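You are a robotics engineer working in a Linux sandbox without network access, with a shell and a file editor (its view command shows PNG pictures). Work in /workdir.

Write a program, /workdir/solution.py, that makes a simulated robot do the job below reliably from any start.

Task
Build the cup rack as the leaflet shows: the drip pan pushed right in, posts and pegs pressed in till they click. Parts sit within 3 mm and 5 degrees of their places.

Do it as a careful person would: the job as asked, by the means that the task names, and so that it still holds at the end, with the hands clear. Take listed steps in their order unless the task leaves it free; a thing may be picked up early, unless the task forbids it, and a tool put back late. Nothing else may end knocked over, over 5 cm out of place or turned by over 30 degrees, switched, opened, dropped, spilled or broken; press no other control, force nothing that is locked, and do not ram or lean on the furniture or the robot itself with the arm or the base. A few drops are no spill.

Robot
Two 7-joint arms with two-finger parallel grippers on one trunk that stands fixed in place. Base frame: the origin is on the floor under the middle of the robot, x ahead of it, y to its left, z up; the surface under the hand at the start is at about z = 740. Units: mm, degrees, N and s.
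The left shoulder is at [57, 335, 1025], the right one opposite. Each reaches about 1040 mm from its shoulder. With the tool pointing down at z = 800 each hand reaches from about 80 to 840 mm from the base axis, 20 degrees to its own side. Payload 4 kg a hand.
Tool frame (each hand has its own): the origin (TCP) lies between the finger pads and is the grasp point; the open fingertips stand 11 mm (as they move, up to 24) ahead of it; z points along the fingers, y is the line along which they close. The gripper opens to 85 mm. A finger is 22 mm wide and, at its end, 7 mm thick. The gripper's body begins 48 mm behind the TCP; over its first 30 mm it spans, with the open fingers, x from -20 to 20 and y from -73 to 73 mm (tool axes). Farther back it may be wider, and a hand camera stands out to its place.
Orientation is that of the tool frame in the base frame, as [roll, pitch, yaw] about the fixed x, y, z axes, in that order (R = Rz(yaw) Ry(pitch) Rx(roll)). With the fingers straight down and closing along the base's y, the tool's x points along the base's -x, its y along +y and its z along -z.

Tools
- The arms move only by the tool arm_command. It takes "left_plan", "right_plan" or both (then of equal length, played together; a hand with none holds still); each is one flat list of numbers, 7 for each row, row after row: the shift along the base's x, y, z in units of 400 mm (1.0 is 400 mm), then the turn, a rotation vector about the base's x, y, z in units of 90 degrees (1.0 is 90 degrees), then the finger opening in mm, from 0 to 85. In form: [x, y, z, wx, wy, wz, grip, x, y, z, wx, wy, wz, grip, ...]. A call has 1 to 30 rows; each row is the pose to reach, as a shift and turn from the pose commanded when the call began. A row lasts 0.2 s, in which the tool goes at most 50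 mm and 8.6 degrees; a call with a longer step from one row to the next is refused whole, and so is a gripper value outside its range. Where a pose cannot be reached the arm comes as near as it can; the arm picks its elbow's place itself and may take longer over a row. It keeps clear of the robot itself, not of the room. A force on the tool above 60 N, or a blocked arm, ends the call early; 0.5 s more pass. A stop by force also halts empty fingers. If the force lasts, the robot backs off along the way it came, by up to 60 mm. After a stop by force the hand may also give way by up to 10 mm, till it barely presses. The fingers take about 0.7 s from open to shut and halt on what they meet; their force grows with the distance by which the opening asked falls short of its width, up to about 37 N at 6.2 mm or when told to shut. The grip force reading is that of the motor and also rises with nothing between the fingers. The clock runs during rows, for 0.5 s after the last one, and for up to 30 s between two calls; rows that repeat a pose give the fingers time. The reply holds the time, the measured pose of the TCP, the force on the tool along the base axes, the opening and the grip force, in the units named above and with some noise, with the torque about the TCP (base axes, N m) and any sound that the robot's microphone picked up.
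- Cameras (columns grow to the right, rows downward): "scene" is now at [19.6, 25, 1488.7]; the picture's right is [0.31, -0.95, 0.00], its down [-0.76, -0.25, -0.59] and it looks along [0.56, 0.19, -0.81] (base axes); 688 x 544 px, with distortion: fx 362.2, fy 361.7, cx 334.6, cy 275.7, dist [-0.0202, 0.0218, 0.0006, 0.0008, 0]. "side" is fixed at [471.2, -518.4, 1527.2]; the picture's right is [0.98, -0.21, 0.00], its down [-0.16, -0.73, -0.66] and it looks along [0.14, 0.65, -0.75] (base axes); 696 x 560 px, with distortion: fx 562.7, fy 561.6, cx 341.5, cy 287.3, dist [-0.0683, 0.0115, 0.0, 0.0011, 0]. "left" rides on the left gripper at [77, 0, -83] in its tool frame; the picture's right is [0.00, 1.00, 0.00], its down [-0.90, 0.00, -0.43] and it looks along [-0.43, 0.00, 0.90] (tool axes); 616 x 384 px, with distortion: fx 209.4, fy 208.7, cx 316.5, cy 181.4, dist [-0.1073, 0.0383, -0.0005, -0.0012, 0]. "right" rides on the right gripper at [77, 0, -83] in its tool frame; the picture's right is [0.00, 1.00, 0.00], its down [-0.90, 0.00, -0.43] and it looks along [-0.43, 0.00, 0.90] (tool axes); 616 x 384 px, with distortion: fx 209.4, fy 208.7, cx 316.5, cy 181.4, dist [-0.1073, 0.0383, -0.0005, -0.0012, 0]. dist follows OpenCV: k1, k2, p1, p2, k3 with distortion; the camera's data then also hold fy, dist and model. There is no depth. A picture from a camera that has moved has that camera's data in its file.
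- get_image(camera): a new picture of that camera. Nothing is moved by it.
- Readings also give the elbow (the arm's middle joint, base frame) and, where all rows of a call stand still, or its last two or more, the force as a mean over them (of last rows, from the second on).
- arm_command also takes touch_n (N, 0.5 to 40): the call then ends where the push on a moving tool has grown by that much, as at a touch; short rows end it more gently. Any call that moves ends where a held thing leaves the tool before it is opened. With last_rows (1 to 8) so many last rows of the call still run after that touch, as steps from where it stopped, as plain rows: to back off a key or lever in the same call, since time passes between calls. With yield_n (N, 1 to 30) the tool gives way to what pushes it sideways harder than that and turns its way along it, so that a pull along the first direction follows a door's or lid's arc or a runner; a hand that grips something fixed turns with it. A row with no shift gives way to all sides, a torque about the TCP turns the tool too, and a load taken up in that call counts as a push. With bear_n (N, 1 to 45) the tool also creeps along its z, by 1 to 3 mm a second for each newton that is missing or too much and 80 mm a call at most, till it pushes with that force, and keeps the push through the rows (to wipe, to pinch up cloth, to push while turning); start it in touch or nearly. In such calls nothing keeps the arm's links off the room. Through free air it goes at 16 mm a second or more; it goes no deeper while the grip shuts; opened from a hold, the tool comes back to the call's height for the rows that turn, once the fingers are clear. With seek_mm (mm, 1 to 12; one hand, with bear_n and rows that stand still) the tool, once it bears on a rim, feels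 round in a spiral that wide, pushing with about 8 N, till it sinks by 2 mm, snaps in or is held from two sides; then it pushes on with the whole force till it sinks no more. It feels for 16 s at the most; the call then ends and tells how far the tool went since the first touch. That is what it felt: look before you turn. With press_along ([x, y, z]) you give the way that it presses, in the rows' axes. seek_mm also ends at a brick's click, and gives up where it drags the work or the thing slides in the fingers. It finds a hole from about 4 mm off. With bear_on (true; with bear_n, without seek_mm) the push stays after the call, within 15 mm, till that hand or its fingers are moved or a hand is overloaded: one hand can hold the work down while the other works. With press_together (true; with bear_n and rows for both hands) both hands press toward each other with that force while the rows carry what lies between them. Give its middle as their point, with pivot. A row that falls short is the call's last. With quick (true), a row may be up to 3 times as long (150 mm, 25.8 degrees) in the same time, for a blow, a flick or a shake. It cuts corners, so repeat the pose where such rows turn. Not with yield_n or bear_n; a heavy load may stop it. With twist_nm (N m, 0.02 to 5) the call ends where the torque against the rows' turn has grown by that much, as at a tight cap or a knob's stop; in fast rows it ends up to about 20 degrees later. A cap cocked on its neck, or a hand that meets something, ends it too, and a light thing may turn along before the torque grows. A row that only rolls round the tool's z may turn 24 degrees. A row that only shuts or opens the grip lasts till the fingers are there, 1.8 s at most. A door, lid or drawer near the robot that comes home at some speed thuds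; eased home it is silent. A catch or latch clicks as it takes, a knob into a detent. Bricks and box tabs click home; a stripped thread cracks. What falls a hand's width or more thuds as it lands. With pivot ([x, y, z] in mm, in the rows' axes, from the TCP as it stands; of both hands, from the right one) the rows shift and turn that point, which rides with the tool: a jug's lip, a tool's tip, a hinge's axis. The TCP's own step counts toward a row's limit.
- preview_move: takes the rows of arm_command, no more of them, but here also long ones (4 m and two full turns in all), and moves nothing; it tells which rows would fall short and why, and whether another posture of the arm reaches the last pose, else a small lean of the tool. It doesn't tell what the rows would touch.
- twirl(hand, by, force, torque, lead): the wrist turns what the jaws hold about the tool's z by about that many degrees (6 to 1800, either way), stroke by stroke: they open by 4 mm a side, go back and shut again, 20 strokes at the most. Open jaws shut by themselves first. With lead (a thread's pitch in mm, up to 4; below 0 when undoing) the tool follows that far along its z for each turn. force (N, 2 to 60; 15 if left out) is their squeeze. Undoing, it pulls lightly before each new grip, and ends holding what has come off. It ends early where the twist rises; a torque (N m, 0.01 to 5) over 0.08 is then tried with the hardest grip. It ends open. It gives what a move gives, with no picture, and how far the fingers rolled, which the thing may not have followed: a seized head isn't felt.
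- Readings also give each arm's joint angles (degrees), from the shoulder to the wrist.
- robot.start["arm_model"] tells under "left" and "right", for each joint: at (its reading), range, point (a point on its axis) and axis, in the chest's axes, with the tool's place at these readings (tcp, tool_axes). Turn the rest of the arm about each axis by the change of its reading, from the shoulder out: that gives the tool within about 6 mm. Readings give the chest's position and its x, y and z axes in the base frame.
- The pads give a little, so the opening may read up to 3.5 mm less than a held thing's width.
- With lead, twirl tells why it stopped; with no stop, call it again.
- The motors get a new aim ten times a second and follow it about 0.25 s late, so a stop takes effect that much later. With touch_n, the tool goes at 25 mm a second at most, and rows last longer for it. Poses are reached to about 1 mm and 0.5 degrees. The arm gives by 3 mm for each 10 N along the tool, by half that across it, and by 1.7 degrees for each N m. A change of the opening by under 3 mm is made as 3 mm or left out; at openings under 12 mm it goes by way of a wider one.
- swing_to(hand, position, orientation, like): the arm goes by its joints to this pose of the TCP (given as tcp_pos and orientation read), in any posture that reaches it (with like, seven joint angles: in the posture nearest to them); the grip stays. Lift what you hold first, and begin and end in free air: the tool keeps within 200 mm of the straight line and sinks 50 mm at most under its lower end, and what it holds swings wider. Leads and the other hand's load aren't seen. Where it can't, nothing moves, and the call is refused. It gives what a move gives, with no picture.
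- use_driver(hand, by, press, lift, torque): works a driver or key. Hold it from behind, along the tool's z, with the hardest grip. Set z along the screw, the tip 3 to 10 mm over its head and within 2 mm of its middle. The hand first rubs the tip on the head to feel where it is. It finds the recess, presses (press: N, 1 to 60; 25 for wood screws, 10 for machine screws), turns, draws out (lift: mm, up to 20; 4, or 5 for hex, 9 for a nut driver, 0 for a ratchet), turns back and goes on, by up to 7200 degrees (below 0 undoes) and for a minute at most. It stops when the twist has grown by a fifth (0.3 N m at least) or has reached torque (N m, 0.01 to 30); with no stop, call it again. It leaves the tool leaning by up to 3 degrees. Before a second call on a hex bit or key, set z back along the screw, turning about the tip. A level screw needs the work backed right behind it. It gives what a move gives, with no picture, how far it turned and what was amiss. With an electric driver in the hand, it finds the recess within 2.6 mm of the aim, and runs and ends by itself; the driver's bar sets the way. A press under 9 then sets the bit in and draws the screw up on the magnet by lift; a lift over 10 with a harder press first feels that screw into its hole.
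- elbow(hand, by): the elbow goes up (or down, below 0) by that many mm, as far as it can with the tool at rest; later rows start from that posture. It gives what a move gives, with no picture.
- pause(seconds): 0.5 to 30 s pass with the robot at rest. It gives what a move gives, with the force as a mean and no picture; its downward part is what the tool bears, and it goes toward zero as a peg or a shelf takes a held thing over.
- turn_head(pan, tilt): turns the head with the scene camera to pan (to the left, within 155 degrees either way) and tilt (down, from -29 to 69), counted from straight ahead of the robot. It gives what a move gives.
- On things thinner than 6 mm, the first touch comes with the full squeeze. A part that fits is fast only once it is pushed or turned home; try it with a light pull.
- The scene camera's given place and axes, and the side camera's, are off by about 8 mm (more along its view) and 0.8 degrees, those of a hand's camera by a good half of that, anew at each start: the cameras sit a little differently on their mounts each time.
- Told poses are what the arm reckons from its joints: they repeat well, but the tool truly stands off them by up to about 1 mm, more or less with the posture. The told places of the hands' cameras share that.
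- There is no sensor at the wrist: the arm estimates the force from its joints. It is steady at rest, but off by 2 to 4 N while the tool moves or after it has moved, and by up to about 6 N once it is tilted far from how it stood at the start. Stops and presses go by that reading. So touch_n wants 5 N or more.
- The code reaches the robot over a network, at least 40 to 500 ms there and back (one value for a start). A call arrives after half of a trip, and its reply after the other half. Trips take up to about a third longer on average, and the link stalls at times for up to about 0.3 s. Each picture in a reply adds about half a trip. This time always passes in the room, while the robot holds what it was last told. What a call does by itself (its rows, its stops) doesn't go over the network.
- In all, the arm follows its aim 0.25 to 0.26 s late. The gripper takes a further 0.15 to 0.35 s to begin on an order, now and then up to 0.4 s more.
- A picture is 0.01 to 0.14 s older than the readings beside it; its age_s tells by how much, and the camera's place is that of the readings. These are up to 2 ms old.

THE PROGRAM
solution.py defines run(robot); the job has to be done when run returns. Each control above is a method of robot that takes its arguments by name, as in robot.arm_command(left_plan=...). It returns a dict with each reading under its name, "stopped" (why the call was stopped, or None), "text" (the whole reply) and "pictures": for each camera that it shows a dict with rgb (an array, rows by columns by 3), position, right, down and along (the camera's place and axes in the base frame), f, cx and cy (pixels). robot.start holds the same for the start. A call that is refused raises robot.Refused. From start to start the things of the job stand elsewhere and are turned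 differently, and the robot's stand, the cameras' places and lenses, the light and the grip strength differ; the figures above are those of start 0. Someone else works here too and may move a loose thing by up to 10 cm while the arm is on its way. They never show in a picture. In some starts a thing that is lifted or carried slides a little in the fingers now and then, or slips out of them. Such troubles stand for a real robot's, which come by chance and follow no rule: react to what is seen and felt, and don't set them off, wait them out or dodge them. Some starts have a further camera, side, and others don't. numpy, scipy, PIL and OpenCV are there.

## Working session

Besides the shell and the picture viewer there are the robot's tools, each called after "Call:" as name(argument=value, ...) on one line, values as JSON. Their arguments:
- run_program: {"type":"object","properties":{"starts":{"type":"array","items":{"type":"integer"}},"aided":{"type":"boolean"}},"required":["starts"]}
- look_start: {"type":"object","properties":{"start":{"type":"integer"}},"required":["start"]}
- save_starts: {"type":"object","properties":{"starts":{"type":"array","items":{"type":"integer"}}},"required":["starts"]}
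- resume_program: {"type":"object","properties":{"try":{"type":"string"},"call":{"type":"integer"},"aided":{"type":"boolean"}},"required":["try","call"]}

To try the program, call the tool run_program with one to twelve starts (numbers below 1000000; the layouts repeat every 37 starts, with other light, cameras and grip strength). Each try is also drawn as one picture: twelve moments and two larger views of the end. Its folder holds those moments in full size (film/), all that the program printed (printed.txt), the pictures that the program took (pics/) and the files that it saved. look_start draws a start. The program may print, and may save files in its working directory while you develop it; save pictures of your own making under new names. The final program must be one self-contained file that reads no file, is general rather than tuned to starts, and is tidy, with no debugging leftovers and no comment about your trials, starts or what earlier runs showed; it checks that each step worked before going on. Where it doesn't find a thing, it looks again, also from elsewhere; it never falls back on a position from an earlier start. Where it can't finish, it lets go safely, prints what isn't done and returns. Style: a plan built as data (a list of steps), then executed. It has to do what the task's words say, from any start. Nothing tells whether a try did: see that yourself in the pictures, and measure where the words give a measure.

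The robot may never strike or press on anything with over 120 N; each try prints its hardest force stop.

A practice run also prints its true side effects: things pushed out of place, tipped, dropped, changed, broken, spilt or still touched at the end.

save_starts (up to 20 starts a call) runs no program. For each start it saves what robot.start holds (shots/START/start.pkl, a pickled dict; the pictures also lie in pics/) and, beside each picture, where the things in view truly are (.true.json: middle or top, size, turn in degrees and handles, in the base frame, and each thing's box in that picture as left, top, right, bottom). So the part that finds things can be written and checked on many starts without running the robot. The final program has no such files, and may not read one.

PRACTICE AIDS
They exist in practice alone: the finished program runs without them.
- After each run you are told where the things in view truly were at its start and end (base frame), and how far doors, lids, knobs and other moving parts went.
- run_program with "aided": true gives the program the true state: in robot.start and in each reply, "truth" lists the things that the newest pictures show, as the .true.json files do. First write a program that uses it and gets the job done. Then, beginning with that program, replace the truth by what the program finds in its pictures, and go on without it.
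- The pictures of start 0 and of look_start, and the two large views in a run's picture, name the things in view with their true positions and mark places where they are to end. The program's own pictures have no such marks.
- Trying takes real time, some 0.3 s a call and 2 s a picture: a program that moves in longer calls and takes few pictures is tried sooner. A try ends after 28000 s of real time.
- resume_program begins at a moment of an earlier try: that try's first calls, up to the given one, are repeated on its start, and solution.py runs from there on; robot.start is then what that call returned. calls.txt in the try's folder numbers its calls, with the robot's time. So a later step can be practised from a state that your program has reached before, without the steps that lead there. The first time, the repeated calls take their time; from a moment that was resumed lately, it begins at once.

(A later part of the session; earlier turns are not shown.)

```bash
cd /workdir && ls && wc -l src/*.py && cat mk.sh && cat src/e_parts.py
```

```text
ba.py
ba2.py
benches
cal007.pkl
cams0.pkl
dev.py
dims.py
ed.py
geo.py
kin0.py
lg.sh
lib0.py
mk.sh
o1.txt
o2.txt
off.py
par.pkl
pics
pm.py
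prog.py
rf.py
runs
sh.sh
shots
show.py
solution.py
src
src_013
src_old
start0
sv.py
t1.py
t10.py
t11.py
t12.py
t13.py
t14.py
t15.py
t16.py
t17.py
t18.py
t19.py
t2.py
t20.py
t21.py
t22.py
t23.py
t24.py
t25.py
t26.py
t27.py
t28.py
t29.py
t3.py
t30.py
t31.py
t32.py
t33.py
t34.py
t35.py
t36.py
t4.py
t5.py
t6.py
t7.py
t8.py
t9.py
tab.py
v
x_dev.py
x_drop.py
x_survey.py
   210 src/a_geom.py
    41 src/b_hand.py
   178 src/c_vision.py
   181 src/d_arm.py
   210 src/e_parts.py
   174 src/f_search.py
   156 src/f_strays.py
   282 src/g_bench.py
   286 src/h_routes.py
   475 src/i_work.py
    50 src/j_plan.py
  2243 total
#!/bin/bash
# mk.sh last_file : build solution.py from src/*.py (and an experiment file)
cat src/*.py $@ > solution.py
python3 -c "import ast;ast.parse(open('solution.py').read())"
wc -l solution.py

# ----------------------------------------------------------------------------
# The parts of the kit, each in its own frame: upright, its foot at z = 0
# ----------------------------------------------------------------------------

TABLE = 740.0
CORNERS = [(108, 58), (-108, 58), (108, -58), (-108, -58)]
SOCKETS = [60, 0, -60]


def both(low, high):
    """A range and its mirror image."""
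    return (low, high), (-high, -low)


def base_pieces():
    return ([rod(11.9, (0, 56), x, y, bore=7.6) for x, y in CORNERS]
            + [box(x, (-58, 58), (0, 52)) for x in both(96.1, 98.9)]
            + [box((-98.9, 98.9), (55.2, 58), (0, 52)), box((-98.9, 98.9), (-58, -55.2), (24, 52)),
               box((-96.1, 96.1), (-55.2, 55.2), (24, 27.5)), box((-96, 96), (-70, 58), (0, 3.5))])


def pan_pieces():
    return ([box(x, (-49.3, 69.2), (0, 13.5)) for x in both(84.3, 86.8)]
            + [box((-86.8, 86.8), y, (0, 13.5)) for y in ((-49.3, -47.2), (66.7, 69.2))]
            + [box((-86.8, 86.8), (-49.3, 69.2), (0, 2)), box((-19.8, 19.8), (-69, -65), (0, 30)),
               box((-19.8, 19.8), (-65, -49.3), (0, 3.7))])


def comb_pieces():
    fin = [(-44, 1), (44, 1), (33.7, 39), (27, 46), (-27, 46), (-33.7, 39)]
    return ([box((-94.8, 94.8), y, (0, 2.6)) for y in both(44.4, 53.7)]
            + [prism(fin, 0, 34 * k - 1.9, 34 * k + 1.9) for k in range(-2, 3)])


def holder_pieces():
    return ([box(x, (-43, 43), (0, 80)) for x in ((-19.5, -16.9), (23.9, 26.5))]
            + [box((-19.5, 26.5), y, (0, 80)) for y in both(40.5, 43)]
            + [box(x, y, (2, 78)) for x in ((-16.9, -13), (20, 23.9)) for y in both(2.2, 5.2)]
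            + [box((-19.5, 26.5), (-43, 43), (0, 3)), box((-27, -19.5), (-38, 38), (48, 50.4)),
               box((-27, -25), (-38, 38), (30, 50.4))])


def divider_pieces():
    return [box((-19.4, 19.4), (-1.5, 1.5), (0, 90))]


def post_pieces():
    return [rod(5.3, (0, 1.5)), rod(6.8, (1.5, 20)), rod(9.5, (20, 105)), rod(6.1, (105, 142.5)),
            rod(4.6, (142.5, 144))]


def tier_pieces():
    return ([rod(11.8, (0, 24), x, y, bore=6.7) for x, y in CORNERS]
            + [box(x, (-57.9, 57.9), (0, 24)) for x in both(96, 98.8)]
            + [box((-98.8, 98.8), y, (0, 24)) for y in both(55.1, 57.9)]
            + [box((-96, 96), (-55.1, 55.1), (0, 3.3))] + [rod(9.8, (3.3, 20), x, 0, bore=5.4) for x in SOCKETS])


def peg_pieces():
    return [rod(5, (0, 14.5)), rod(9, (14.5, 17)), rod(6.5, (17, 62.5)), rod(5, (62.5, 64))]


def bar_pieces():
    return [rod(11.5, (0, 23), 0, y) for y in (58, -58)] + [box((-5.8, 5.8), (-63.8, 63.8), (23, 34))]


POST_HOLES = [(x, 22) for x in (-90, -30, 30, 90)]
PEG_HOLES = [(x, -24) for x in SOCKETS]


def post_block_pieces():
    return [box((-108, 108), (-42, 42), (0, 24))] + [rod(5.3, (23.9, 24.1), x, y) for x, y in PEG_HOLES]


def divider_block_pieces():
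    return [box((-30, 30), y, (0, 24)) for y in both(2, 20)]


class Grip:
    """A way to hold a part: the tool's pose in the part's frame.

    The pads close along `closing` (degrees round z) on `point`, where the part is `width` thick,
    and reach `sink` below it. The tool leans by `lean` about the closing line. For more reach it
    may come tipped by `tip` across that line; the part then squares itself with the pads.
    A hold that is not `firm` lets the part swivel when it is pushed. For a flat part the hand
    aims deeper by `dig`, so that the fingertips brush the table.
    """

    def __init__(self, point, closing, width, sink, lean=0, tip=0, cost=0.0, room=16, firm=True, dig=0):
        a = np.radians(lean)
        behind_tip = (sink - 11 * abs(np.sin(a))) / np.cos(a)
        self.pose, square = (at(*point, closing - 90) @ pose(turn=(angle, 0, 0)) @ pose(turn=(0, lean, 0)) @ DOWN
                             @ at(z=behind_tip - tip_reach(width)) for angle in (tip, 0))
        self.hold = inv(square)
        self.width, self.opening = width, min(FULL_OPENING, width + room)
        self.cost, self.firm, self.dig = cost, firm, dig


def grips(point, closing, width, sink, leans=(0, 16, -16, 32, -32), **options):
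    """The same hold with the hand either way round, at several leans."""
    return [Grip(point, closing + half, width, sink, lean, **options) for half in (0, 180) for lean in leans]


def lying_grips(rest, holds):
    """Holds that are described for a part as it lies on the table."""
    for grip in holds:
        grip.pose, grip.hold, grip.firm = inv(rest) @ grip.pose, grip.hold @ rest, False
    return holds


def slants(point, width, sink, leans=(-45, -22, 0, 32, 45, 58), **options):
    """Holds across a part that lies with its head toward -x, from which it can be stood up."""
    return [Grip(point, closing, width, sink, side * lean, **options)
            for closing, side in ((270, 1), (90, -1)) for lean in leans]


class Kind:
    """What is known of a part beforehand.

    rests: how it may lie on the table. twins: turns that leave it the same.
    mixups: other poses that look much the same in a picture.
    """

    def __init__(self, name, pieces, colour=None, grips=(), rests=(np.eye(4),), twins=(0,), mixups=(), marks=None,
                 relay_rests=None):
        self.name, self.model, self.colour = name, Model(pieces), colour
        self.relay_rests = rests[:1] if relay_rests is None else relay_rests
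        self.rests, self.twins, self.mixups = rests, [at(yaw=a) for a in twins], mixups
        self.marks, self.all_grips = Model(marks) if marks else self.model, grips

    def upright(self, T):
        """Of the poses that look the same as T, the one that the grips are made for."""
        if len(self.twins) > 2:
            return T @ at(yaw=np.degrees(np.arctan2(T[2, 1], T[2, 0])))
        if self is DIVIDER:
            T = T @ pose((0, 0, 90), (180, 0, 0)) if T[2, 2] < 0 else T
            return T @ at(yaw=180) if T[2, 1] > 0 else T
        return T

    def grips(self):
        return [g for g in self.all_grips if hand_model(g.opening).clearance(apply(inv(g.pose), self.model.skin)) > 1.5]

    def templates(self):
        return [Template(self.marks, rest, self.colour, 360 if len(self.twins) != 2 else 180) for rest in self.rests]


def half_turn(x=0, y=0):
    return at(x, y, 0, 180) @ at(-x, -y)


GREY, GREEN, WOOD, GREY_SPOT = range(4)
PEG_LYING = pose((0, 0, 8.2), (0, -93, 0)) @ at(z=-32)
POST_LYING = pose((0, 0, 9.5), (0, -90, 0)) @ at(z=-72)
DIVIDER_FLAT = pose((0, 0, 1.5), (0, -90, 0)) @ at(z=-45, yaw=90)
BAR_LYING = pose((0, 0, 11.5), (0, -90, 0)) @ at(z=-17)
ALL_ROUND = range(0, 360, 30)

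BASE = Kind("base", base_pieces(), GREY, mixups=[half_turn()],
            grips=[g for y in (56.6, -56.6) for g in grips((0, y, 40), 90, 2.7, 11, (0, 16, -16))])
PAN = Kind("drip pan", pan_pieces(), GREY, mixups=[half_turn(0, 9.8)],
           grips=grips((0, -67, 23), 90, 4, 7, room=12) + grips((0, -67, 21), 0, 39, 12, cost=3)
           + [g for x in (85.3, -85.3) for g in grips((x, 5, 9), 0, 2.1, 5, cost=5)]
           + [g for x, y in ((0, 68), (48, -48.3), (-48, -48.3)) for g in grips((x, y, 9), 90, 2.1, 5, cost=5)])
COMB = Kind("saucer comb", comb_pieces(), GREEN, twins=(0, 180), mixups=[at(34), at(-34)],
            grips=[g for k in range(-2, 3) for g in grips((34 * k, 0, 32), 0, 3.8, 14, cost=3 * abs(k))]
            + grips((0, 0, 36), 90, 72, 9, cost=10, firm=False))
HOLDER = Kind("chopstick holder", holder_pieces(), GREY,
              mixups=[half_turn(3.5), pose((7, 0, 80), (0, 180, 0)), pose((0, 0, 80), (180, 0, 0))],
              grips=grips((3.5, 0, 68), 0, 46, 12)
              + [g for y in (41.8, -41.8) for g in grips((3.5, y, 70), 90, 2.5, 10, (0, 16, -16, 28, -28, 38, -38), cost=2)]
              + [g for y in (41.8, -41.8) for x in (10, -3)
                 for g in grips((x, y, 75), 90, 2.5, 11, (46, -46, 56, -56), cost=2, firm=False)]
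              + [g for y in (28, -28) for g in grips((3.5, y, 69), 0, 46, 14, (45, -45, 58, -58), cost=2, firm=False)]
              + [g for yaw, top in ((0, 23), (90, 43), (180, 23), (270, 43)) for g in lying_grips(
                  pose(turn=(0, -90, 0)) @ at(yaw=yaw) @ at(-3.5, 0, -40), grips((0, 0, top - 5), 0, 80, 7, (0, 20, -20), cost=10))])
DIVIDER = Kind("divider", divider_pieces(), GREEN, twins=(0, 180), rests=[at(z=4), DIVIDER_FLAT],
               relay_rests=[DIVIDER_FLAT],
               grips=grips((0, 0, 82), 90, 3, 8, room=14)
               + [g for x in (11, -11) for g in grips((x, 0, 83), 90, 3, 12, (48, -48, 62, -62), cost=3)]
               + [g for yaw in (0, 180) for g in lying_grips(pose(turn=(0, -90, 0)) @ at(z=-45, yaw=yaw),
                                                             grips((0, 0, 12), 90, 3, 8, (0, 25, -25), cost=5))]
               + lying_grips(DIVIDER_FLAT, slants((-30, 0, 2), 38.8, 1.2, dig=3)))
POST = Kind("post", post_pieces(), GREY_SPOT, twins=ALL_ROUND, rests=[POST_LYING], mixups=[pose((0, 0, 125), (180, 0, 0))],
            grips=[g for a in (0, 45, 90, 135) for g in grips((0, 0, 124), a, 12, 17, (0, 16, -16))]
            + lying_grips(POST_LYING, slants((-5, 0, 9.5), 19, 7.5) + slants((30, 0, 9.5), 19, 7.5, (-22, 0), cost=5)
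                          + slants((-50, 0, 9.5), 12.2, 7, (0, 32), cost=10)))
TIER = Kind("upper tier", tier_pieces(), GREY, twins=(0, 180),
            grips=[g for a in (0, 90) for g in grips((0, 0, 13), a, 20, 8, (0, 16, -16, 30, -30))]
            + [g for point, closing in (((0, 56.5, 17), 90), ((0, -56.5, 17), 90), ((97.4, 0, 17), 0), ((-97.4, 0, 17), 0))
               for g in grips(point, closing, 2.8, 10, (0, 30, -30), cost=10, firm=False)])
PEG = Kind("peg", peg_pieces(), GREEN, twins=ALL_ROUND, mixups=[pose((0, 0, 64), (180, 0, 0))],
           rests=[PEG_LYING, at(z=9.5), at()], relay_rests=[at(), PEG_LYING],
           grips=[g for a in (0, 45, 90, 135) for g in grips((0, 0, 48), a, 13, 14, (0, 12, -12))]
           + lying_grips(PEG_LYING, slants((-12, 0, 7.5), 13, 6, room=12)
                         + [g for x in (-25, 2) for g in grips((x, 0, 7.5), 90, 13, 6, (0,), cost=5, room=9)]
                         + [g for y in (7, -7) for g in grips((0, y, 8), 0, 64, 6, (0,), cost=10, room=12)]))
BAR = Kind("carrying bar", bar_pieces(), GREY, twins=(0, 180), relay_rests=[at(), at(z=8)],
           grips=grips((0, 0, 28), 0, 11.6, 11)
           + [g for tip in (14, -14) for g in grips((0, 0, 28), 0, 11.6, 11, (0,), tip=tip, cost=15)]
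           + [g for twin in (at(), at(yaw=180)) for y in (58, -58) for g in lying_grips(
               BAR_LYING @ twin, slants((11.5, y, 11.5), 23, 8, (26,)) + slants((10, y, 11.5), 23, 8, (0,)))])
POST_BLOCK = Kind("post block", post_block_pieces(), GREY_SPOT, mixups=[half_turn(0, 22), at(60), at(-60)],
                  marks=[rod(r, (z - 3, z + 1), x, y) for x, y in POST_HOLES for r, z in ((8, 108), (5, 146))])
DIVIDER_BLOCK = Kind("divider block", divider_block_pieces())

HOLDER_SEAT = at(119.5, 0, 5)
PAN_SEAT, PAN_WAY = at(0, -14.6, 4), (0, -130, 0)
```

```bash
cd /workdir && cat src/i_work.py
```

```text
# ----------------------------------------------------------------------------
# Looking, fetching and fitting
# ----------------------------------------------------------------------------

# Where the left hand looks down from (x, y, yaw); the right one mirrors it.
SURVEY = [(380, 230, 0), (620, 280, 0), (660, 250, 90), (600, 540, 90), (690, 300, 180), (600, 560, 270),
          (580, 220, 270)]
SURVEY_HEIGHT = 1010.0
LEGS = 8                    # the most that one try at a step may take
PARKED = (440, 620, 1040)
SNUG = 2.3, 4.5             # how far (mm, degrees) off its seat a part that was just put in may be seen
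# How a part may have moved in the fingers: slid (mm), swivelled (degrees), and how much that is doubted.
HOLDS = ([(0, 0, 0)] + [(by, 0, 0.06) for by in (2, 6, 12)] + [(0, by, 0.06) for by in (-2.5, 2.5)]
         + [(0, by, 0.12) for by in range(-36, 37, 6)])
# Where round a mouth a part is tried; between the lists the hand looks again.
SPOTS = [[(radius * np.cos(a), radius * np.sin(a), 0) for a in np.linspace(0, 2 * np.pi, count, False)]
         for radius, count in ((0, 1), (0, 1), (1.8, 5), (3.6, 8))]


class Setback(Exception):
    """Something did not go as it should; the step may be tried again."""


class Replan(Exception):
    """Things stand otherwise than the present leg was planned for."""


class Worker:
    def __init__(self, robot):
        self.robot = robot
        self.arms = [Arm(robot, name) for name in ("left", "right")]
        self.bench = Bench()
        self.origin = None          # pose and host of the part in hand, before it was taken
        self.setbacks = 0           # at the present step
        self.searches = 0           # how often in a row something was not found

    # Looking

    def survey(self):
        """Both hands look the table over, and everything on it is found anew."""
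        views = []
        for arm in self.arms:
            if self.bench.things and arm.tool[2, 3] < SURVEY_HEIGHT - 20:
                x, y, yaw = SURVEY[0]
                self.travel(arm, at(x, arm.side * y, SURVEY_HEIGHT, yaw) @ DOWN)
        for x, y, yaw in SURVEY:
            paths = {}
            for arm in self.arms:
                arm.grip = FULL_OPENING
                paths[arm] = rows_along(arm.sweep(at(x, arm.side * y, SURVEY_HEIGHT, arm.side * yaw) @ DOWN))
            follow(paths)
            views += [arm.look() for arm in self.arms]
        if not self.bench.things:
            self.calibrate(views)
        self.bench.update(views)
        if self.bench.lacking():
            spot = self.likely_spot()
            self.bench.update(views + self.look_round(spot), spot)
        self.searches = self.searches + 1 if self.bench.lacking() else 0

    def likely_spot(self):
        """Where to look for something that is lacking: where it was last, later farther and farther off."""
        if not self.bench.missing:
            return CHANCE.uniform((400, -300), (850, 550))
        lost = self.bench.missing[-1 - self.searches % len(self.bench.missing)]
        astray = min(130, 45 * self.searches) * CHANCE.uniform(-1, 1, 2)
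        return np.clip(apply(lost.pose, lost.kind.model.middle)[:2] + astray, (250, -450), (950, 700))

    def look_round(self, spot):
        """Close pictures of a spot from several sides."""
        note("look round", spot, [k.name for k in self.bench.lacking()])
        arm, views = min(self.arms, key=lambda arm: norm(spot - arm.pivots[1, :2])), []
        self.make_way(arm)
        for yaw in CHANCE.uniform(0, 72) + np.arange(0, 360, 72):
            poses = np.array([at(*spot, TABLE + 110, yaw) @ pose((-back, 0, 0), (0, -lean, 0)) @ DOWN
                              for back in (40, 110, 180) for lean in (0, 20)])
            lifts = np.maximum(0, lift_needed(arm, poses, self.bench.heights(), 40))
            poses[:, 2, 3] += lifts
            costs = reach_costs(arm, poses) + lifts / 10 + np.linalg.norm(poses[:, :2, 3] - spot, axis=1) / 30
            if costs.min() < NO_WAY:
                self.travel(arm, poses[costs.argmin()])
                views.append(arm.look())
        return views

    def calibrate(self, views):
        for arm in self.arms:
            arm.wood = wood_chroma([view for view in views if view.arm is arm])
        rough, space = Bench(), colour_space(views, 12)
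        rough.top = table_top(space)
        rough.take_stock(views, space, list(KIT)[:5], rough=True)
        if rough.things:
            calibrate(views, solids(rough.things), (12, 10, 8, 7, 6, 5, 4, 3, 2, 2))
        self.bench.update(views)
        if self.bench.things:
            calibrate(views, solids(self.bench.things), (7, 6, 5, 4, 3, 2, 2))

    def in_sight(self, arm, thing, tool):
        """How much of a thing's edges the hand's camera would see from this pose."""
        view, others = arm.preview(tool), self.bench.near(thing.pose[:3, 3], [thing, arm.load]) + arm.carried(tool)
        points = apply(thing.pose, view.edge_points(thing.kind.model, thing.pose, others)[0])
        return np.minimum(1, 200 / np.linalg.norm(points - view.eye, axis=1)).sum()

    def vantage(self, arm, thing, tool):
        """A free pose near this one from which the hand's camera sees the thing well."""
        poses = np.array([shifted(tool, (r * np.cos(a), r * np.sin(a), 25 + r / 3))
                          for r, ways in ((0, 1), (80, 6), (160, 8)) for a in np.linspace(0, 2 * np.pi, ways, False)])
        poses[1:, 2, 3] += np.maximum(0, lift_needed(arm, poses[1:], self.bench.heights([arm.load]), 25))
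        worth = np.array([self.in_sight(arm, thing, T) for T in poses]) * (reach_costs(arm, poses) < NO_WAY)
        note("vantage", worth[0], worth.max())
        return poses[0] if worth[0] >= min(150, 0.6 * worth.max()) else poses[worth.argmax()]

    def locate(self, thing, view):
        """Corrects the place of a thing's group on the table from a new picture. Tells by how much."""
        group, before = self.bench.group(thing), thing.pose
        members = [thing] + [t for t in group if t is not thing and not t.on_its_way]
        others = self.bench.near(thing.pose[:3, 3], members + [view.arm.load]) + view.arm.carried(view.tool)
        fit = fit_resting(thing.kind, solids(members), [view], others, trust=0.04 if len(group) == 1 and not thing.step else 1)
        note("locate", thing.kind.name, fit.score, fit.change)
        if fit.score < max(0.3, LIKELY - 0.06 * self.setbacks):
            raise Setback(f"the {thing.kind.name} is not where it was")
        self.bench.shift(thing.root, fit.motion)
        if thing.host:
            fit = self.bench.measure(thing, [view], view.arm.carried(view.tool))
            if fit.score < 0.4:
                raise Setback(f"the {thing.kind.name} is not in the {thing.host.kind.name}")
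            self.bench.shift(thing, fit.pose @ inv(thing.pose))
        return max(gap(before, thing.pose))

    def check_load(self, arm, view, knocked=False):
        """Measures how the part sits in the fingers: it may have slid down or sagged, or swivelled at a knock."""
        thing, fits = arm.load, []
        pads = view.tool @ at(z=12) @ pose(turn=(0, np.degrees(np.arctan2(-view.tool[2, 0], -view.tool[2, 2])), 0))
        for slide, swivel, doubt in HOLDS[:None if knocked else 6]:
            spread = [0.12, 0.12, 1 if slide else 0.12, 0.08, 1.5 if swivel else 0.08, 0.08]
            T = pads @ pose((0, 0, slide), (0, swivel, 0)) @ inv(pads) @ view.tool @ arm.hold
            fit = Fit([(thing.kind.model, T)], [view], pads, spread if doubt < 0.1 else [0.3] * 3 + [1] * 3)
            fits.append((fit.score - doubt, fit))
        fit = max(fits, key=lambda entry: entry[0])[1]
        note("hold", thing.kind.name, fits[0][0], [f for _, f in fits].index(fit), fit.score, (inv(view.tool) @ fit.pose - arm.hold)[:3, 3], turn_of(inv(view.tool) @ fit.pose @ inv(arm.hold)), arm.opening)
        if fit.score < 0.4:
            if not knocked:
                return self.check_load(arm, view, knocked=True)
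            raise Setback(f"the {thing.kind.name} is not in the fingers as it should be")
        arm.hold = inv(view.tool) @ fit.pose
        self.bench.shift(thing, fit.pose @ inv(thing.pose))

    # Moving

    def travel(self, arm, goal):
        """Goes to goal round or over everything that stands in between."""
        for attempt in range(3):
            arm.raise_elbow()
            if attempt == 2:
                arm.swing(shifted(arm.tool, (0, 0, 50)))
            arm.follow(rows_along(plan_path(arm, goal, self.bench)[0], 36 if arm.load else ROW_SHIFT))
            note("travel", arm.name, goal[:3, 3], gap(arm.tool, goal), arm.joints)
            self.expect_load(arm)
            if max(gap(arm.tool, goal)) < 4:
                return
            if arm.reply["stopped"]:
                break
        raise Setback(f"the {arm.name} hand does not get to its place")

    def expect_load(self, arm):
        arm.slipped |= arm.opening < 1
        if arm.load and arm.slipped:
            note("DROP", arm.load.kind.name, (arm.tool @ arm.hold)[:3, 3], self.origin[0][:3, 3])
            raise Setback(f"the {arm.load.kind.name} has slipped out of the fingers")

    def make_way(self, arm=None):
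        """Takes the other hand aside."""
        for other in self.arms:
            x, y, z = PARKED
            goal = at(x, other.side * y, z, other.side * 90) @ DOWN
            if other is not arm and gap(other.tool, goal)[0] > 20:
                self.travel(other, goal)

    def lower(self, arm, goal, touch=8):
        """Goes the last bit gently. Tells how far short of goal it touched.

        The force reading wavers in motion, so a touch counts only where a second go gets no farther.
        """
        way = unit(goal[:3, 3] - arm.tool[:3, 3])
        short = (goal - arm.tool)[:3, 3] @ way
        for go in range(4):
            nearly = shifted(goal, -way * min(6, short / 2))
            arm.follow(between(arm.tool, nearly, 5) + between(nearly, goal, 2), touch_n=touch + 2 * go)
            note("lower", goal[:3, 3] - arm.tool[:3, 3], arm.force)
            self.expect_load(arm)
            before, short = short, (goal - arm.tool)[:3, 3] @ way
            if not arm.reply["stopped"] or short < 3 or go and before - short < 2:
                break
        return short

    # Handling

    def take(self, arm, thing, grip):
        """Closes the fingers on a part."""
        self.make_way(arm)
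        arm.grip = grip.opening
        self.travel(arm, thing.pose @ grip.pose @ HOVER)
        if self.locate(thing, arm.look()) > 6:
            raise Replan
        goal = thing.pose @ grip.pose
        arm.move(goal @ at(z=-35))
        thing.failures[arm, grip] += 10
        if self.lower(arm, shifted(goal, (0, 0, -grip.dig))) < 3 + grip.dig:
            arm.set_grip(0)
            note("grip", arm.opening, arm.force, arm.reply[arm.name + "_finger_force"])
        if not -min(3, grip.width / 2) < arm.opening - grip.width < 3:
            self.withdraw(arm, grip.opening)
            raise Setback(f"the fingers do not get hold of the {thing.kind.name}")
        miss = inv(arm.tool) @ goal
        arm.hold = pose(miss[:3, 3] * [1, 0, 1], turn_of(miss) * [0, 1, 0]) @ grip.hold
        arm.load, arm.slipped, arm.clicked, self.origin = thing, False, False, (thing.pose, thing.host)

    def lift(self, arm):
        thing = arm.load
        goal, thing.host, thing.step = shifted(arm.tool, thing.lift), None, None
        arm.move(goal, step=12)
        self.expect_load(arm)
        self.check_load(arm, arm.look())

    def withdraw(self, arm, opening):
        arm.set_grip(opening)
        arm.move(arm.tool @ HOVER, step=15)

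    def let_go(self, arm, opening, place, host=None):
        thing, arm.load = arm.load, None
        self.bench.shift(thing, place @ inv(thing.pose))
        thing.host = host
        self.withdraw(arm, opening)

    def bring(self, leg, place):
        """Sets a part down at another place on the table."""
        arm, thing = leg.arm, leg.thing
        self.take(arm, thing, leg.grip)
        self.lift(arm)
        self.travel(arm, shifted(place @ inv(arm.hold), (0, 0, 16)))
        self.check_load(arm, arm.look())
        self.lower(arm, shifted(place @ inv(arm.hold), (0, 0, -1)), 5)
        self.let_go(arm, leg.grip.opening, shifted(place, (0, 0, -height_over_table(thing, place))))
        thing.failures.clear()
        self.locate(thing, arm.look())

    def nudge(self, thing):
        """Shoves a hemmed-in part clear, if that promises to help."""
        stroke = not thing.host and plan_nudge(self.bench, self.arms, thing)
        if stroke:
            arm, start, end = stroke
            note("nudge", start[:3, 3], end[:3, 3])
            self.make_way(arm)
            arm.grip = 0
            self.travel(arm, start @ HOVER)
            self.locate(thing, arm.look())
            if self.lower(arm, start) < 3:
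                self.lower(arm, end, 12)
            arm.move(arm.tool @ HOVER, step=15)
            self.survey()
            raise Replan

    def feel_in(self, arm, tool_at, depth, spots):
        """Tries the part in hand at spots round a mouth, and tells whether it went in.

        tool_at(out, aside) is the tool's pose with the part that far out, and that far off its line.
        """
        out = depth
        for aside in spots:
            arm.move(tool_at(out, aside), step=10)
            short = self.lower(arm, tool_at(0, aside))
            note("enter", short, np.array(aside), arm.force, arm.clicked)
            if arm.clicked or short < min(12, depth / 2.3):
                return True
            out = max(depth, short + 4)
            arm.move(tool_at(out, aside), step=10)
        return False

    def enter(self, arm, grip, step, host, seat):
        """Brings the part in hand to the mouth of its seat, and lets it in as far as it goes lightly."""
        stop = -step.beyond if grip.firm else step.loose
        depth = norm(step.way) - stop

        def tool_at(out, aside):
            return host.pose @ pose((stop + out) * unit(step.way) + step.bias + aside) @ seat @ inv(arm.hold)

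        self.travel(arm, self.vantage(arm, host, tool_at(depth, step.via)))
        view = arm.look()
        self.check_load(arm, view)
        self.locate(host, view)
        if gap(arm.tool, tool_at(depth, step.via))[0] > 40:
            self.travel(arm, shifted(tool_at(depth, step.via), (0, 0, 25)))
        for spots in SPOTS:
            if self.lower(arm, tool_at(depth, step.via)) > 4:
                raise Setback(f"something is in the way of the {step.kind.name}")
            view = arm.look()
            self.check_load(arm, view, knocked=spots is not SPOTS[0])
            if self.in_sight(arm, host, view.tool) > 100:
                self.locate(host, view)
            if self.feel_in(arm, tool_at, depth, spots):
                return
        raise Setback(f"the {step.kind.name} does not go in")

    def press(self, arm, step, host):
        inward = (-host.pose[:3, :3] @ unit(step.way)).tolist()
        if step.press:
            arm.follow([arm.tool] * 8, bear_n=step.press, press_along=inward)
        if step.clicks and not arm.clicked:
            arm.follow([arm.tool] * 10, bear_n=42, press_along=inward)
        note("press", arm.force, arm.clicked)

    def fit_in(self, leg, step, host, seat):
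        """Puts a part into its seat, or pushes on one that is on its way in, and checks where it sits."""
        arm, thing, grip = leg.arm, leg.thing, leg.grip
        self.take(arm, thing, grip)
        if thing.step is step:
            self.lower(arm, host.pose @ pose(np.divide(step.bias, 3) - (step.beyond + 0.5) * unit(step.way)) @ seat @ inv(arm.hold))
        else:
            self.lift(arm)
            self.enter(arm, grip, step, host, seat)
        if grip.firm:
            self.press(arm, step, host)
        thing.step, thing.seat, thing.way_out = step, seat, seat[:3, :3].T @ step.way
        thing.home = step.clicks and arm.clicked
        self.let_go(arm, grip.opening, host.pose @ seat, host)
        view = arm.look()
        if self.in_sight(arm, host, view.tool) > 100:
            self.locate(host, view)
        self.judge(thing, view)

    def judge(self, thing, view):
        """Measures whether a part is home; one that sits askew is no longer taken to be on its way in."""
        fit, step = self.bench.measure(thing, [view]), thing.step
        if fit.score < 0.4:
            thing.home = False
            raise Setback(f"the {thing.kind.name} is not in its seat")
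        self.bench.shift(thing, fit.pose @ inv(thing.pose))
        miss, tilt = thing.misfit(thing.pose)
        note("seated", thing.kind.name, fit.score, miss, tilt)
        if norm(np.cross(miss, unit(step.way))) > SNUG[0] or tilt > SNUG[1]:
            thing.step = step if thing.home else None
        elif miss @ unit(step.way) < SNUG[0] and not step.clicks:
            thing.home = True
            self.bench.shift(thing, pose(-(miss @ unit(step.way)) * thing.host.pose[:3, :3] @ unit(step.way)))

    def put_back(self, arm):
        """Lets the part in hand down where it came from, or else at a place that is easier to reach."""
        thing, (origin, host) = arm.load, self.origin
        with contextlib.suppress(Setback):
            self.check_load(arm, arm.look(), knocked=True)
        if host:
            way_out = origin[:3, :3] @ thing.way_out

            def tool_at(out, aside):
                return shifted(origin @ inv(arm.hold), out * unit(way_out) + aside)

            self.travel(arm, tool_at(norm(way_out), (0, 0, 0)))
            self.feel_in(arm, tool_at, norm(way_out), SPOTS[0] + SPOTS[2] + SPOTS[3])
            return host
        tools = np.array([origin] + rest_places(self.bench, thing)) @ inv(arm.hold)
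        cloud = self.bench.cloud([thing])
        costs = reach_costs(arm, tools) + [room_cost(T, arm.opening, cloud) + np.dot(gap(arm.tool, T), (0.05, 0.1))
                                           for T in tools]
        self.travel(arm, shifted(tools[costs.argmin()], (0, 0, 16)))
        self.lower(arm, tools[costs.argmin()], 5)

    def recover(self):
        """Empties the hands."""
        for arm in self.arms:
            if arm.load:
                host = arm.load.host
                try:
                    if not arm.slipped and not host:
                        host = self.put_back(arm)
                except (Setback, self.robot.Refused):
                    if not arm.slipped:
                        self.lower(arm, shifted(arm.tool, (0, 0, TABLE + 25 - arm.tool[2, 3])), 5)
                finally:
                    self.let_go(arm, min(FULL_OPENING, arm.opening + 16), arm.tool @ arm.hold, host)

    # Steps

    def is_done(self, step):
        return any(thing.step is step and thing.home for thing in self.bench.things)

    def in_the_way(self, step, host):
        """The loose things that lie where the part of this step has to pass, and whether there is clutter."""
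        poses = [host.pose @ pose(shift) @ step.seat for shift in
                 [*np.linspace((0, 0, 0), step.way, 4), np.add(step.way, step.via), np.add(step.way, (0, 0, 20))]]
        things = [thing for thing in self.bench.things if not thing.host and not thing.step
                  and min(step.kind.model.clearance(apply(inv(T) @ thing.pose, thing.kind.model.skin)) for T in poses) < 3]
        return things, any(self.bench.clutter[footprint(step.kind.model, T)].mean() > 2 for T in poses)

    def clear_away(self, thing, site):
        """Moves a loose part off the rack's site, if it can be gripped."""
        places = rest_places(self.bench, thing, site)
        leg = places and plan_leg(self.bench, self.arms, thing, [[place] for place in places], False)
        note("clear", thing.kind.name, leg and leg.cost)
        if leg and leg.cost > CRAMPED:
            self.nudge(thing)
        if leg and leg.cost < NO_WAY:
            self.bring(leg, places[leg.goal])

    def plan(self, step, host, first):
        """The easiest next leg for a step, with the seats that it may lead to. Parts in `first` go before others."""
        for thing in self.bench.all(step.kind):
            if thing.step is step:
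                leg = plan_leg(self.bench, self.arms, thing, [[host.pose @ thing.seat]], relay=False, firm=True)
                if leg.cost < NO_WAY and thing.pushes < 2:
                    thing.pushes += 1
                    return leg, [thing.seat]
                thing.step, thing.pushes = None, 0
        things = [thing for thing in self.bench.all(step.kind) if not thing.step]
        things = [thing for thing in things if thing.host is host or thing in first] or things
        if not things:
            raise Setback(f"no {step.kind.name} is to be seen")
        seats = [step.seat @ twin for twin in step.kind.twins]
        goals = [[host.pose @ pose(out * unit(step.way)) @ seat for out in (norm(step.way), step.loose, 0)]
                 for seat in seats]
        legs = [plan_leg(self.bench, self.arms, thing, goals, relay=False) for thing in things]
        if min(leg.cost for leg in legs) > RELAY:
            legs = [plan_leg(self.bench, self.arms, thing, goals) for thing in things]
        return min(legs, key=lambda leg: leg.cost), seats

    def place_base(self, step):
        """Clears a site for the rack and sets the base there."""
        if not self.bench.all(BASE):
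            raise Setback("no base is to be seen")
        base, small = self.bench.all(BASE)[0], small_parts(self.bench)
        sites = [(cost + plan_leg(self.bench, self.arms, base, [[site]], False, small).cost, site)
                 for cost, site in rack_sites(self.bench, self.arms)]
        if not sites:
            raise Setback("there is no room for the rack")
        cost, site = min(sites, key=lambda entry: entry[0])
        note("site", cost, site[:2, 3], yaw_of(site))
        for thing in small:
            if crowding(apply(thing.pose, thing.kind.model.corners[::4]), site[None])[0] > CLEARING:
                self.clear_away(thing, site)
        if gap(site, base.pose)[0] > 0.1:
            leg = plan_leg(self.bench, self.arms, base, [[site]], False)
            if leg.cost >= NO_WAY:
                raise Setback("there is no way to bring the base to a free site")
            self.bring(leg, site)
        base.step, base.home = step, True

    def advance(self, step):
        """Carries out the next leg of a step."""
        host = self.bench.all(step.host)[0]
        blockers, cluttered = self.in_the_way(step, host)
        if step.kind in (PAN, HOLDER) and (cluttered or not all(thing.kind.grips for thing in blockers)):
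            host.step = None
            raise Setback(f"the base has to be moved to make room for the {step.kind.name}")
        for thing in blockers:
            if thing.kind.grips and thing.kind is not step.kind:
                self.clear_away(thing, host.root.pose)
        leg, seats = self.plan(step, host, blockers)
        note("leg", step.kind.name, leg.cost, leg.arm.name, leg.grip.pose[:3, 3], lean_of(leg.thing.pose @ leg.grip.pose), leg.goal)
        if leg.cost > CRAMPED:
            self.nudge(leg.thing)
        if leg.cost >= NO_WAY:
            if not leg.thing.host:
                self.bench.forget(leg.thing)
            raise Setback(f"there is no way to bring the {step.kind.name} to its place")
        if leg.place is None:
            self.fit_in(leg, step, host, seats[leg.goal])
        else:
            self.bring(leg, leg.place)

    def do(self, step):
        for _ in range(LEGS):
            with contextlib.suppress(Replan):
                self.advance(step) if step.host else self.place_base(step)
            if self.is_done(step):
                return
        raise Setback(f"the {step.kind.name} does not get to its place")
```

```bash
cd /workdir && cat src/j_plan.py x_dev.py ed.py lg.sh sh.sh; cat t36.py
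```

```text
# ----------------------------------------------------------------------------
# The plan, in the leaflet's order
# ----------------------------------------------------------------------------

# seat: the part's pose in its host. way: from the seat to where it enters. via: from there to where it is
# let down beside the host. bias: how far off its line it is led. play: how far (mm, degrees) it can sit
# off that line. loose: how far short of the seat it stands by itself. beyond: how far past the seat the
# hand aims. press: with how many newtons it then bears. clicks: a click must be heard.
Step = collections.namedtuple("Step", "kind host seat way via bias play loose beyond press clicks",
                              defaults=(None, None, None, (0, 0, 0), (0, 0, 0), (0.3, 0.3), 0, 0, 0, False))

PLAN = [
    Step(BASE),
    Step(PAN, BASE, PAN_SEAT, PAN_WAY, bias=(0, 0, 3.5), play=(1.5, 0.5), beyond=3),
    Step(COMB, BASE, at(0, 0, 28), (0, 0, 33), play=(1, 0.5), beyond=0.5),
    Step(HOLDER, BASE, HOLDER_SEAT, (0, 0, 27), via=(20, 0, 0), bias=(-1.3, 0, 0), play=(1.2, 1.5), beyond=0.5),
    Step(DIVIDER, HOLDER, at(3.5, 0, 4), (0, 0, 82), loose=35),
    *[Step(POST, BASE, at(x, y, 36), (0, 0, 26), loose=4, press=30, clicks=True) for x, y in CORNERS],
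    Step(TIER, BASE, at(0, 0, 141), (0, 0, 45), press=10),
    *[Step(PEG, TIER, at(x, 0, 6), (0, 0, 20), loose=4, press=25, clicks=True) for x in SOCKETS],
    *[Step(BAR, TIER, at(x, 0, 24), (0, 0, 21), press=20) for x in (108, -108)],
]
TRIES = 8       # for each step


def run(robot):
    """Looks the table over and does the open steps, till a fresh look shows that none is left."""
    worker, setbacks = Worker(robot), collections.Counter()
    while max(setbacks.values(), default=0) < TRIES:
        step = None
        try:
            worker.recover()
            worker.survey()
            if all(map(worker.is_done, PLAN)):
                break
            for step in itertools.filterfalse(worker.is_done, PLAN):
                worker.setbacks = setbacks[id(step)]
                worker.do(step)
            setbacks[None] += 2
        except (Setback, robot.Refused) as setback:
            note("SETBACK", setback)
            setbacks[id(step)] += 1
    try:
        worker.recover()
        worker.make_way()
    except (Setback, robot.Refused) as setback:
        print(f"While clearing the hands: {setback}")
    for step in itertools.filterfalse(worker.is_done, PLAN):
        print(f"Not done: {step.kind.name}")

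import time as _time
_T0 = _time.time()
_ROBOT = [None]
def _fmt(v):
    if isinstance(v, (float, np.floating)): return f"{v:.2f}"
    if isinstance(v, np.ndarray): return "[" + " ".join(f"{x:.1f}" for x in v.ravel()) + "]"
    if isinstance(v, tuple): return "(" + " ".join(_fmt(x) for x in v) + ")"
    return str(v)
class _Spy:
    def __init__(s, r): s._r = r; s.n = 0; s.t = 0; s.Refused = r.Refused; s.start = r.start
    def __getattr__(s, k):
        f = getattr(s._r, k)
        def g(**kw):
            try: rep = f(**kw)
            except s.Refused as e:
                s.n += 1; note("REFUSED", k, str(e)[:300]); raise
            s.n += 1; s.t = rep.get("time", s.t)
            if "truth" in rep and k == "get_image":
                s.truth = rep["truth"]
                with open("truth.pkl", "ab") as fh: _pickle.dump((s.n, s.truth), fh)
            odd = {q: v for q, v in rep.items() if q not in s._r.start and q not in ("pictures", "text", "stopped", "taken", "truth") and not any(w in q for w in ("mean force", "joints allow", "stopped in", "stops so far"))}
            if k == "elbow": odd = None
            if rep.get("stopped") or odd: note("  !", str(rep.get("stopped")).replace("the force on the tool changed by as much as was asked; the commanded pose now lies on the row's line, as far along as the tool got", "touch")[:300], str(odd)[:500] if odd else "")
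            return rep
        return g
def note(*a):
    r = _ROBOT[0]
    with open("log.txt", "a") as f: print(f"#{r.n} {r.t:.0f}s", *[_fmt(v) for v in a], file=f)
_run = run
def run(robot):
    _ROBOT[0] = robot = _Spy(robot)
    try: _run(robot)
    except Exception:
        import traceback; note(traceback.format_exc()); print(traceback.format_exc()[-600:])
    note("end", _time.time() - _T0)


import pickle as _pickle
_PICS = [0]
_look = Arm.look
def _look2(self):
    v = _look(self); v.number = _PICS[0]; _PICS[0] += 1
    return v
Arm.look = _look2
_NAMES = {id(k.model): n for n, k in list(globals().items()) if isinstance(k, Kind)}
_fit = Fit.__init__
_FITS = [0]
def _fit2(self, members, views, frame, spread, reaches=(5, 3, 2, 2), others=(), **kw):
    _fit(self, members, views, frame, spread, reaches, others, **kw)
    if len(views) <= 2 and views and views[-1].number == _PICS[0] - 1 and _PICS[0] > 14:
        nm = lambda L: [(_NAMES.get(id(m)), T) for m, T in L]
        with open("fits.pkl", "ab") as f:
            _pickle.dump(dict(call=_ROBOT[0].n, members=nm(members), others=nm(others), frame=frame, spread=spread, reaches=reaches, motion=self.motion, score=self.score,
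                              views=[(v.number, v.camera, v.tool, v.opening, nm(getattr(v, "load", []))) for v in views]), f)
Fit.__init__ = _fit2

_TRUE = {"cup rack base": BASE, "drip pan": PAN, "saucer comb": COMB, "chopstick holder": HOLDER, "divider": DIVIDER, "rack post": POST,
         "upper tier": TIER, "cup peg": PEG, "carrying bar": BAR}
def _truths(kind):
    tr = getattr(_ROBOT[0], "truth", None) or []
    tr = tr["things"] if isinstance(tr, dict) else tr
    return [t for t in tr if _TRUE.get(t["name"]) is kind and "centre" in t]
def _miss(thing):
    ts = _truths(thing.kind)
    if not ts: return ""
    m = thing.kind.model.middle * ([1, 0, 1] if thing.kind in (BASE, PAN) else 1)
    c = apply(thing.pose, m); t = min(ts, key=lambda t: norm(c - t["centre"]))
    return f"true-est {_fmt(np.array(t['centre']) - c)} tilt {t['tilt']}/{np.degrees(np.arccos(np.clip(thing.pose[2,2],-1,1))):.1f}" + ("" if len(thing.kind.twins) > 2 else f" yaw {wrap(2*(t['yaw']-yaw_of(thing.pose)))/2:.1f}")
_cl = Worker.check_load
def _cl2(self, arm, view, **kw):
    try: return _cl(self, arm, view, **kw)
    finally:
        m = _miss(arm.load)
        if m: note("     ", m)
Worker.check_load = _cl2
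_do = Worker.do
def _do2(self, step):
    _do(self, step)
    me = [t for t in self.bench.things if t.step is step][0]
    if _truths(me.kind): note("   DONE", me.kind.name, _miss(me), "| host", me.host and _miss(me.host))
    else: note("   DONE", me.kind.name)
Worker.do = _do2

_upd = Bench.update
def _upd2(self, views, *a):
    _upd(self, views, *a)
    with open(f"bench{_ROBOT[0].n}.pkl", "wb") as f:
        _pickle.dump(([(t.kind.name, t.pose, self.things.index(t.host) if t.host in self.things else None) for t in self.things], self.top, self.clutter,
                      [(v.number, v.arm.name, v.camera, v.tool, v.opening, v.arm.wood) for v in views]), f)
Bench.update = _upd2
def sub(p, a, b, n=1):
    p='/workdir/src/'+p if '/' not in p and not p.startswith('x_') else p
    s=open(p).read(); assert s.count(a)>=1,(p,a[:60]); open(p,'w').write(s.replace(a,b) if n==0 else s.replace(a,b,n))
def cut(p, a, z, b):
    p='/workdir/src/'+p if '/' not in p and not p.startswith('x_') else p
    s=open(p).read(); i=s.index(a); j=s.index(z,i) if z else len(s); open(p,'w').write(s[:i]+b+s[j:])
#!/bin/bash
# lg.sh run : short story of a run
for d in runs/$1*; do echo "== $d"; grep -E "SETBACK|DROP|stray|nudge|REFUSED|Error|DONE|site|  ! |leg " $d/log.txt | grep -v -E "'heard': 'snap'}|hand\): touch|slipped out|left the tool|sank and bears|since the first" | sed -E 's/the commanded pose is now the measured one//; s/stopped in row [0-9]+ //; s/ +/ /g; s/ [0-9]+s / /; s/\.[0-9]+//g; s/SETBACK (the )?/X /; s/there is no way to bring the (.*) to its place/no way \1/; s/None \{.(left|right) hand out of reach, approached as far as the arm can.: .row [0-9]+ /reach /' | awk '/DONE/{printf "%s ", substr($3,1,4); next} / leg /{printf "%s", "."; next} {m=$0; sub(/^#[0-9]+ /,"",m); if (m==last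) {printf "^"; next}; last=m; printf "\n  %s | ", substr($0,1,'${2:-110}')}'; echo; done
#!/bin/bash
# sh.sh run_folder from to [width] [more filter]
awk -v a=$2 -v b=$3 '{n=substr($1,2)+0} n>=a&&n<=b' runs/$1/log.txt | grep -v -E "path|elbow|out of reach.: .row 1'|${5:-check|found}" | cut -c1-${4:-175}; echo
from t30 import *
data={'PEG':[],'BAR':[]}
for run in ['020_start2'+c for c in '145789']+['020_start30']:
    seen=set(); n={'PEG':0,'BAR':0}
    for d in rf.fits(run):
        k=d['members'][0][0]; hand=list(d['spread'])==[.12,.12,.12,.08,.08,.08]
        if k in data and len(d['members'])==1 and (hand or d['spread'][0]==5 and d['score']>.5) and (d['call'],k) not in seen:
            seen.add((d['call'],k)); n[k]+=1
            if n[k]%(3 if k=='PEG' else 1)==0:
                mem,vs,oth=rf.load(run,d); data[k].append((hand,d['motion']@mem[0][1],vs,oth,d['frame'],d['spread']))
def test(k,pieces):
    m=Model(pieces); r={True:[],False:[]}; sw=[]
    for hand,T,vs,oth,frame,spread in data[k]:
        f=Fit([(m,T)],vs,frame,spread,(4,3,2,2),oth); r[hand].append(f.score)
        if hand: sw.append(Fit([(m,T)],vs,vs[0].tool@at(z=12),[.12,.12,.12,.08,2,.08]).change[4])
    return f'hand {np.mean(r[True]):.3f} low {np.percentile(r[True],10):.2f} table {np.mean(r[False]):.3f} swivel {np.median(sw):.1f}'
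print({k:len(v) for k,v in data.items()})
def peg(a=5,c=1.5,tip=5,z1=14.5,z2=17,R=9,r=6.5,H=64,top=5):
    return ([rod(tip,(0,c))] if tip<a else [])+[rod(a,(c if tip<a else 0,z1)),rod(R,(z1,z2)),rod(r,(z2,H-1.5 if top else H))]+([rod(top,(H-1.5,H))] if top else [])
for kw in [{},dict(tip=3.6),dict(tip=3.6,c=2.5),dict(tip=3.6,c=2.5,a=4.6),dict(tip=3.6,c=2.5,top=0),dict(tip=3.6,c=2.5,z1=14,z2=16.5),dict(tip=3.6,c=2.5,z1=15,z2=18),dict(tip=3.6,c=2.5,R=8.5),dict(tip=3.6,c=2.5,H=64.8),dict(tip=3.6,c=2.5,H=63,top=0)]: print(kw,test('PEG',peg(**kw)),flush=True)
def bar(R=11.5,h=23,w=5.8,L=63.8,H=34,y=58): return [rod(R,(0,h),0,s) for s in (y,-y)]+[box((-w,w),(-L,L),(h,H))]
for kw in [{},dict(R=11.9),dict(h=22),dict(h=21),dict(w=5.4),dict(L=63),dict(H=33),dict(H=33,h=22,w=5.5)]: print(kw,test('BAR',bar(**kw)),flush=True)
```

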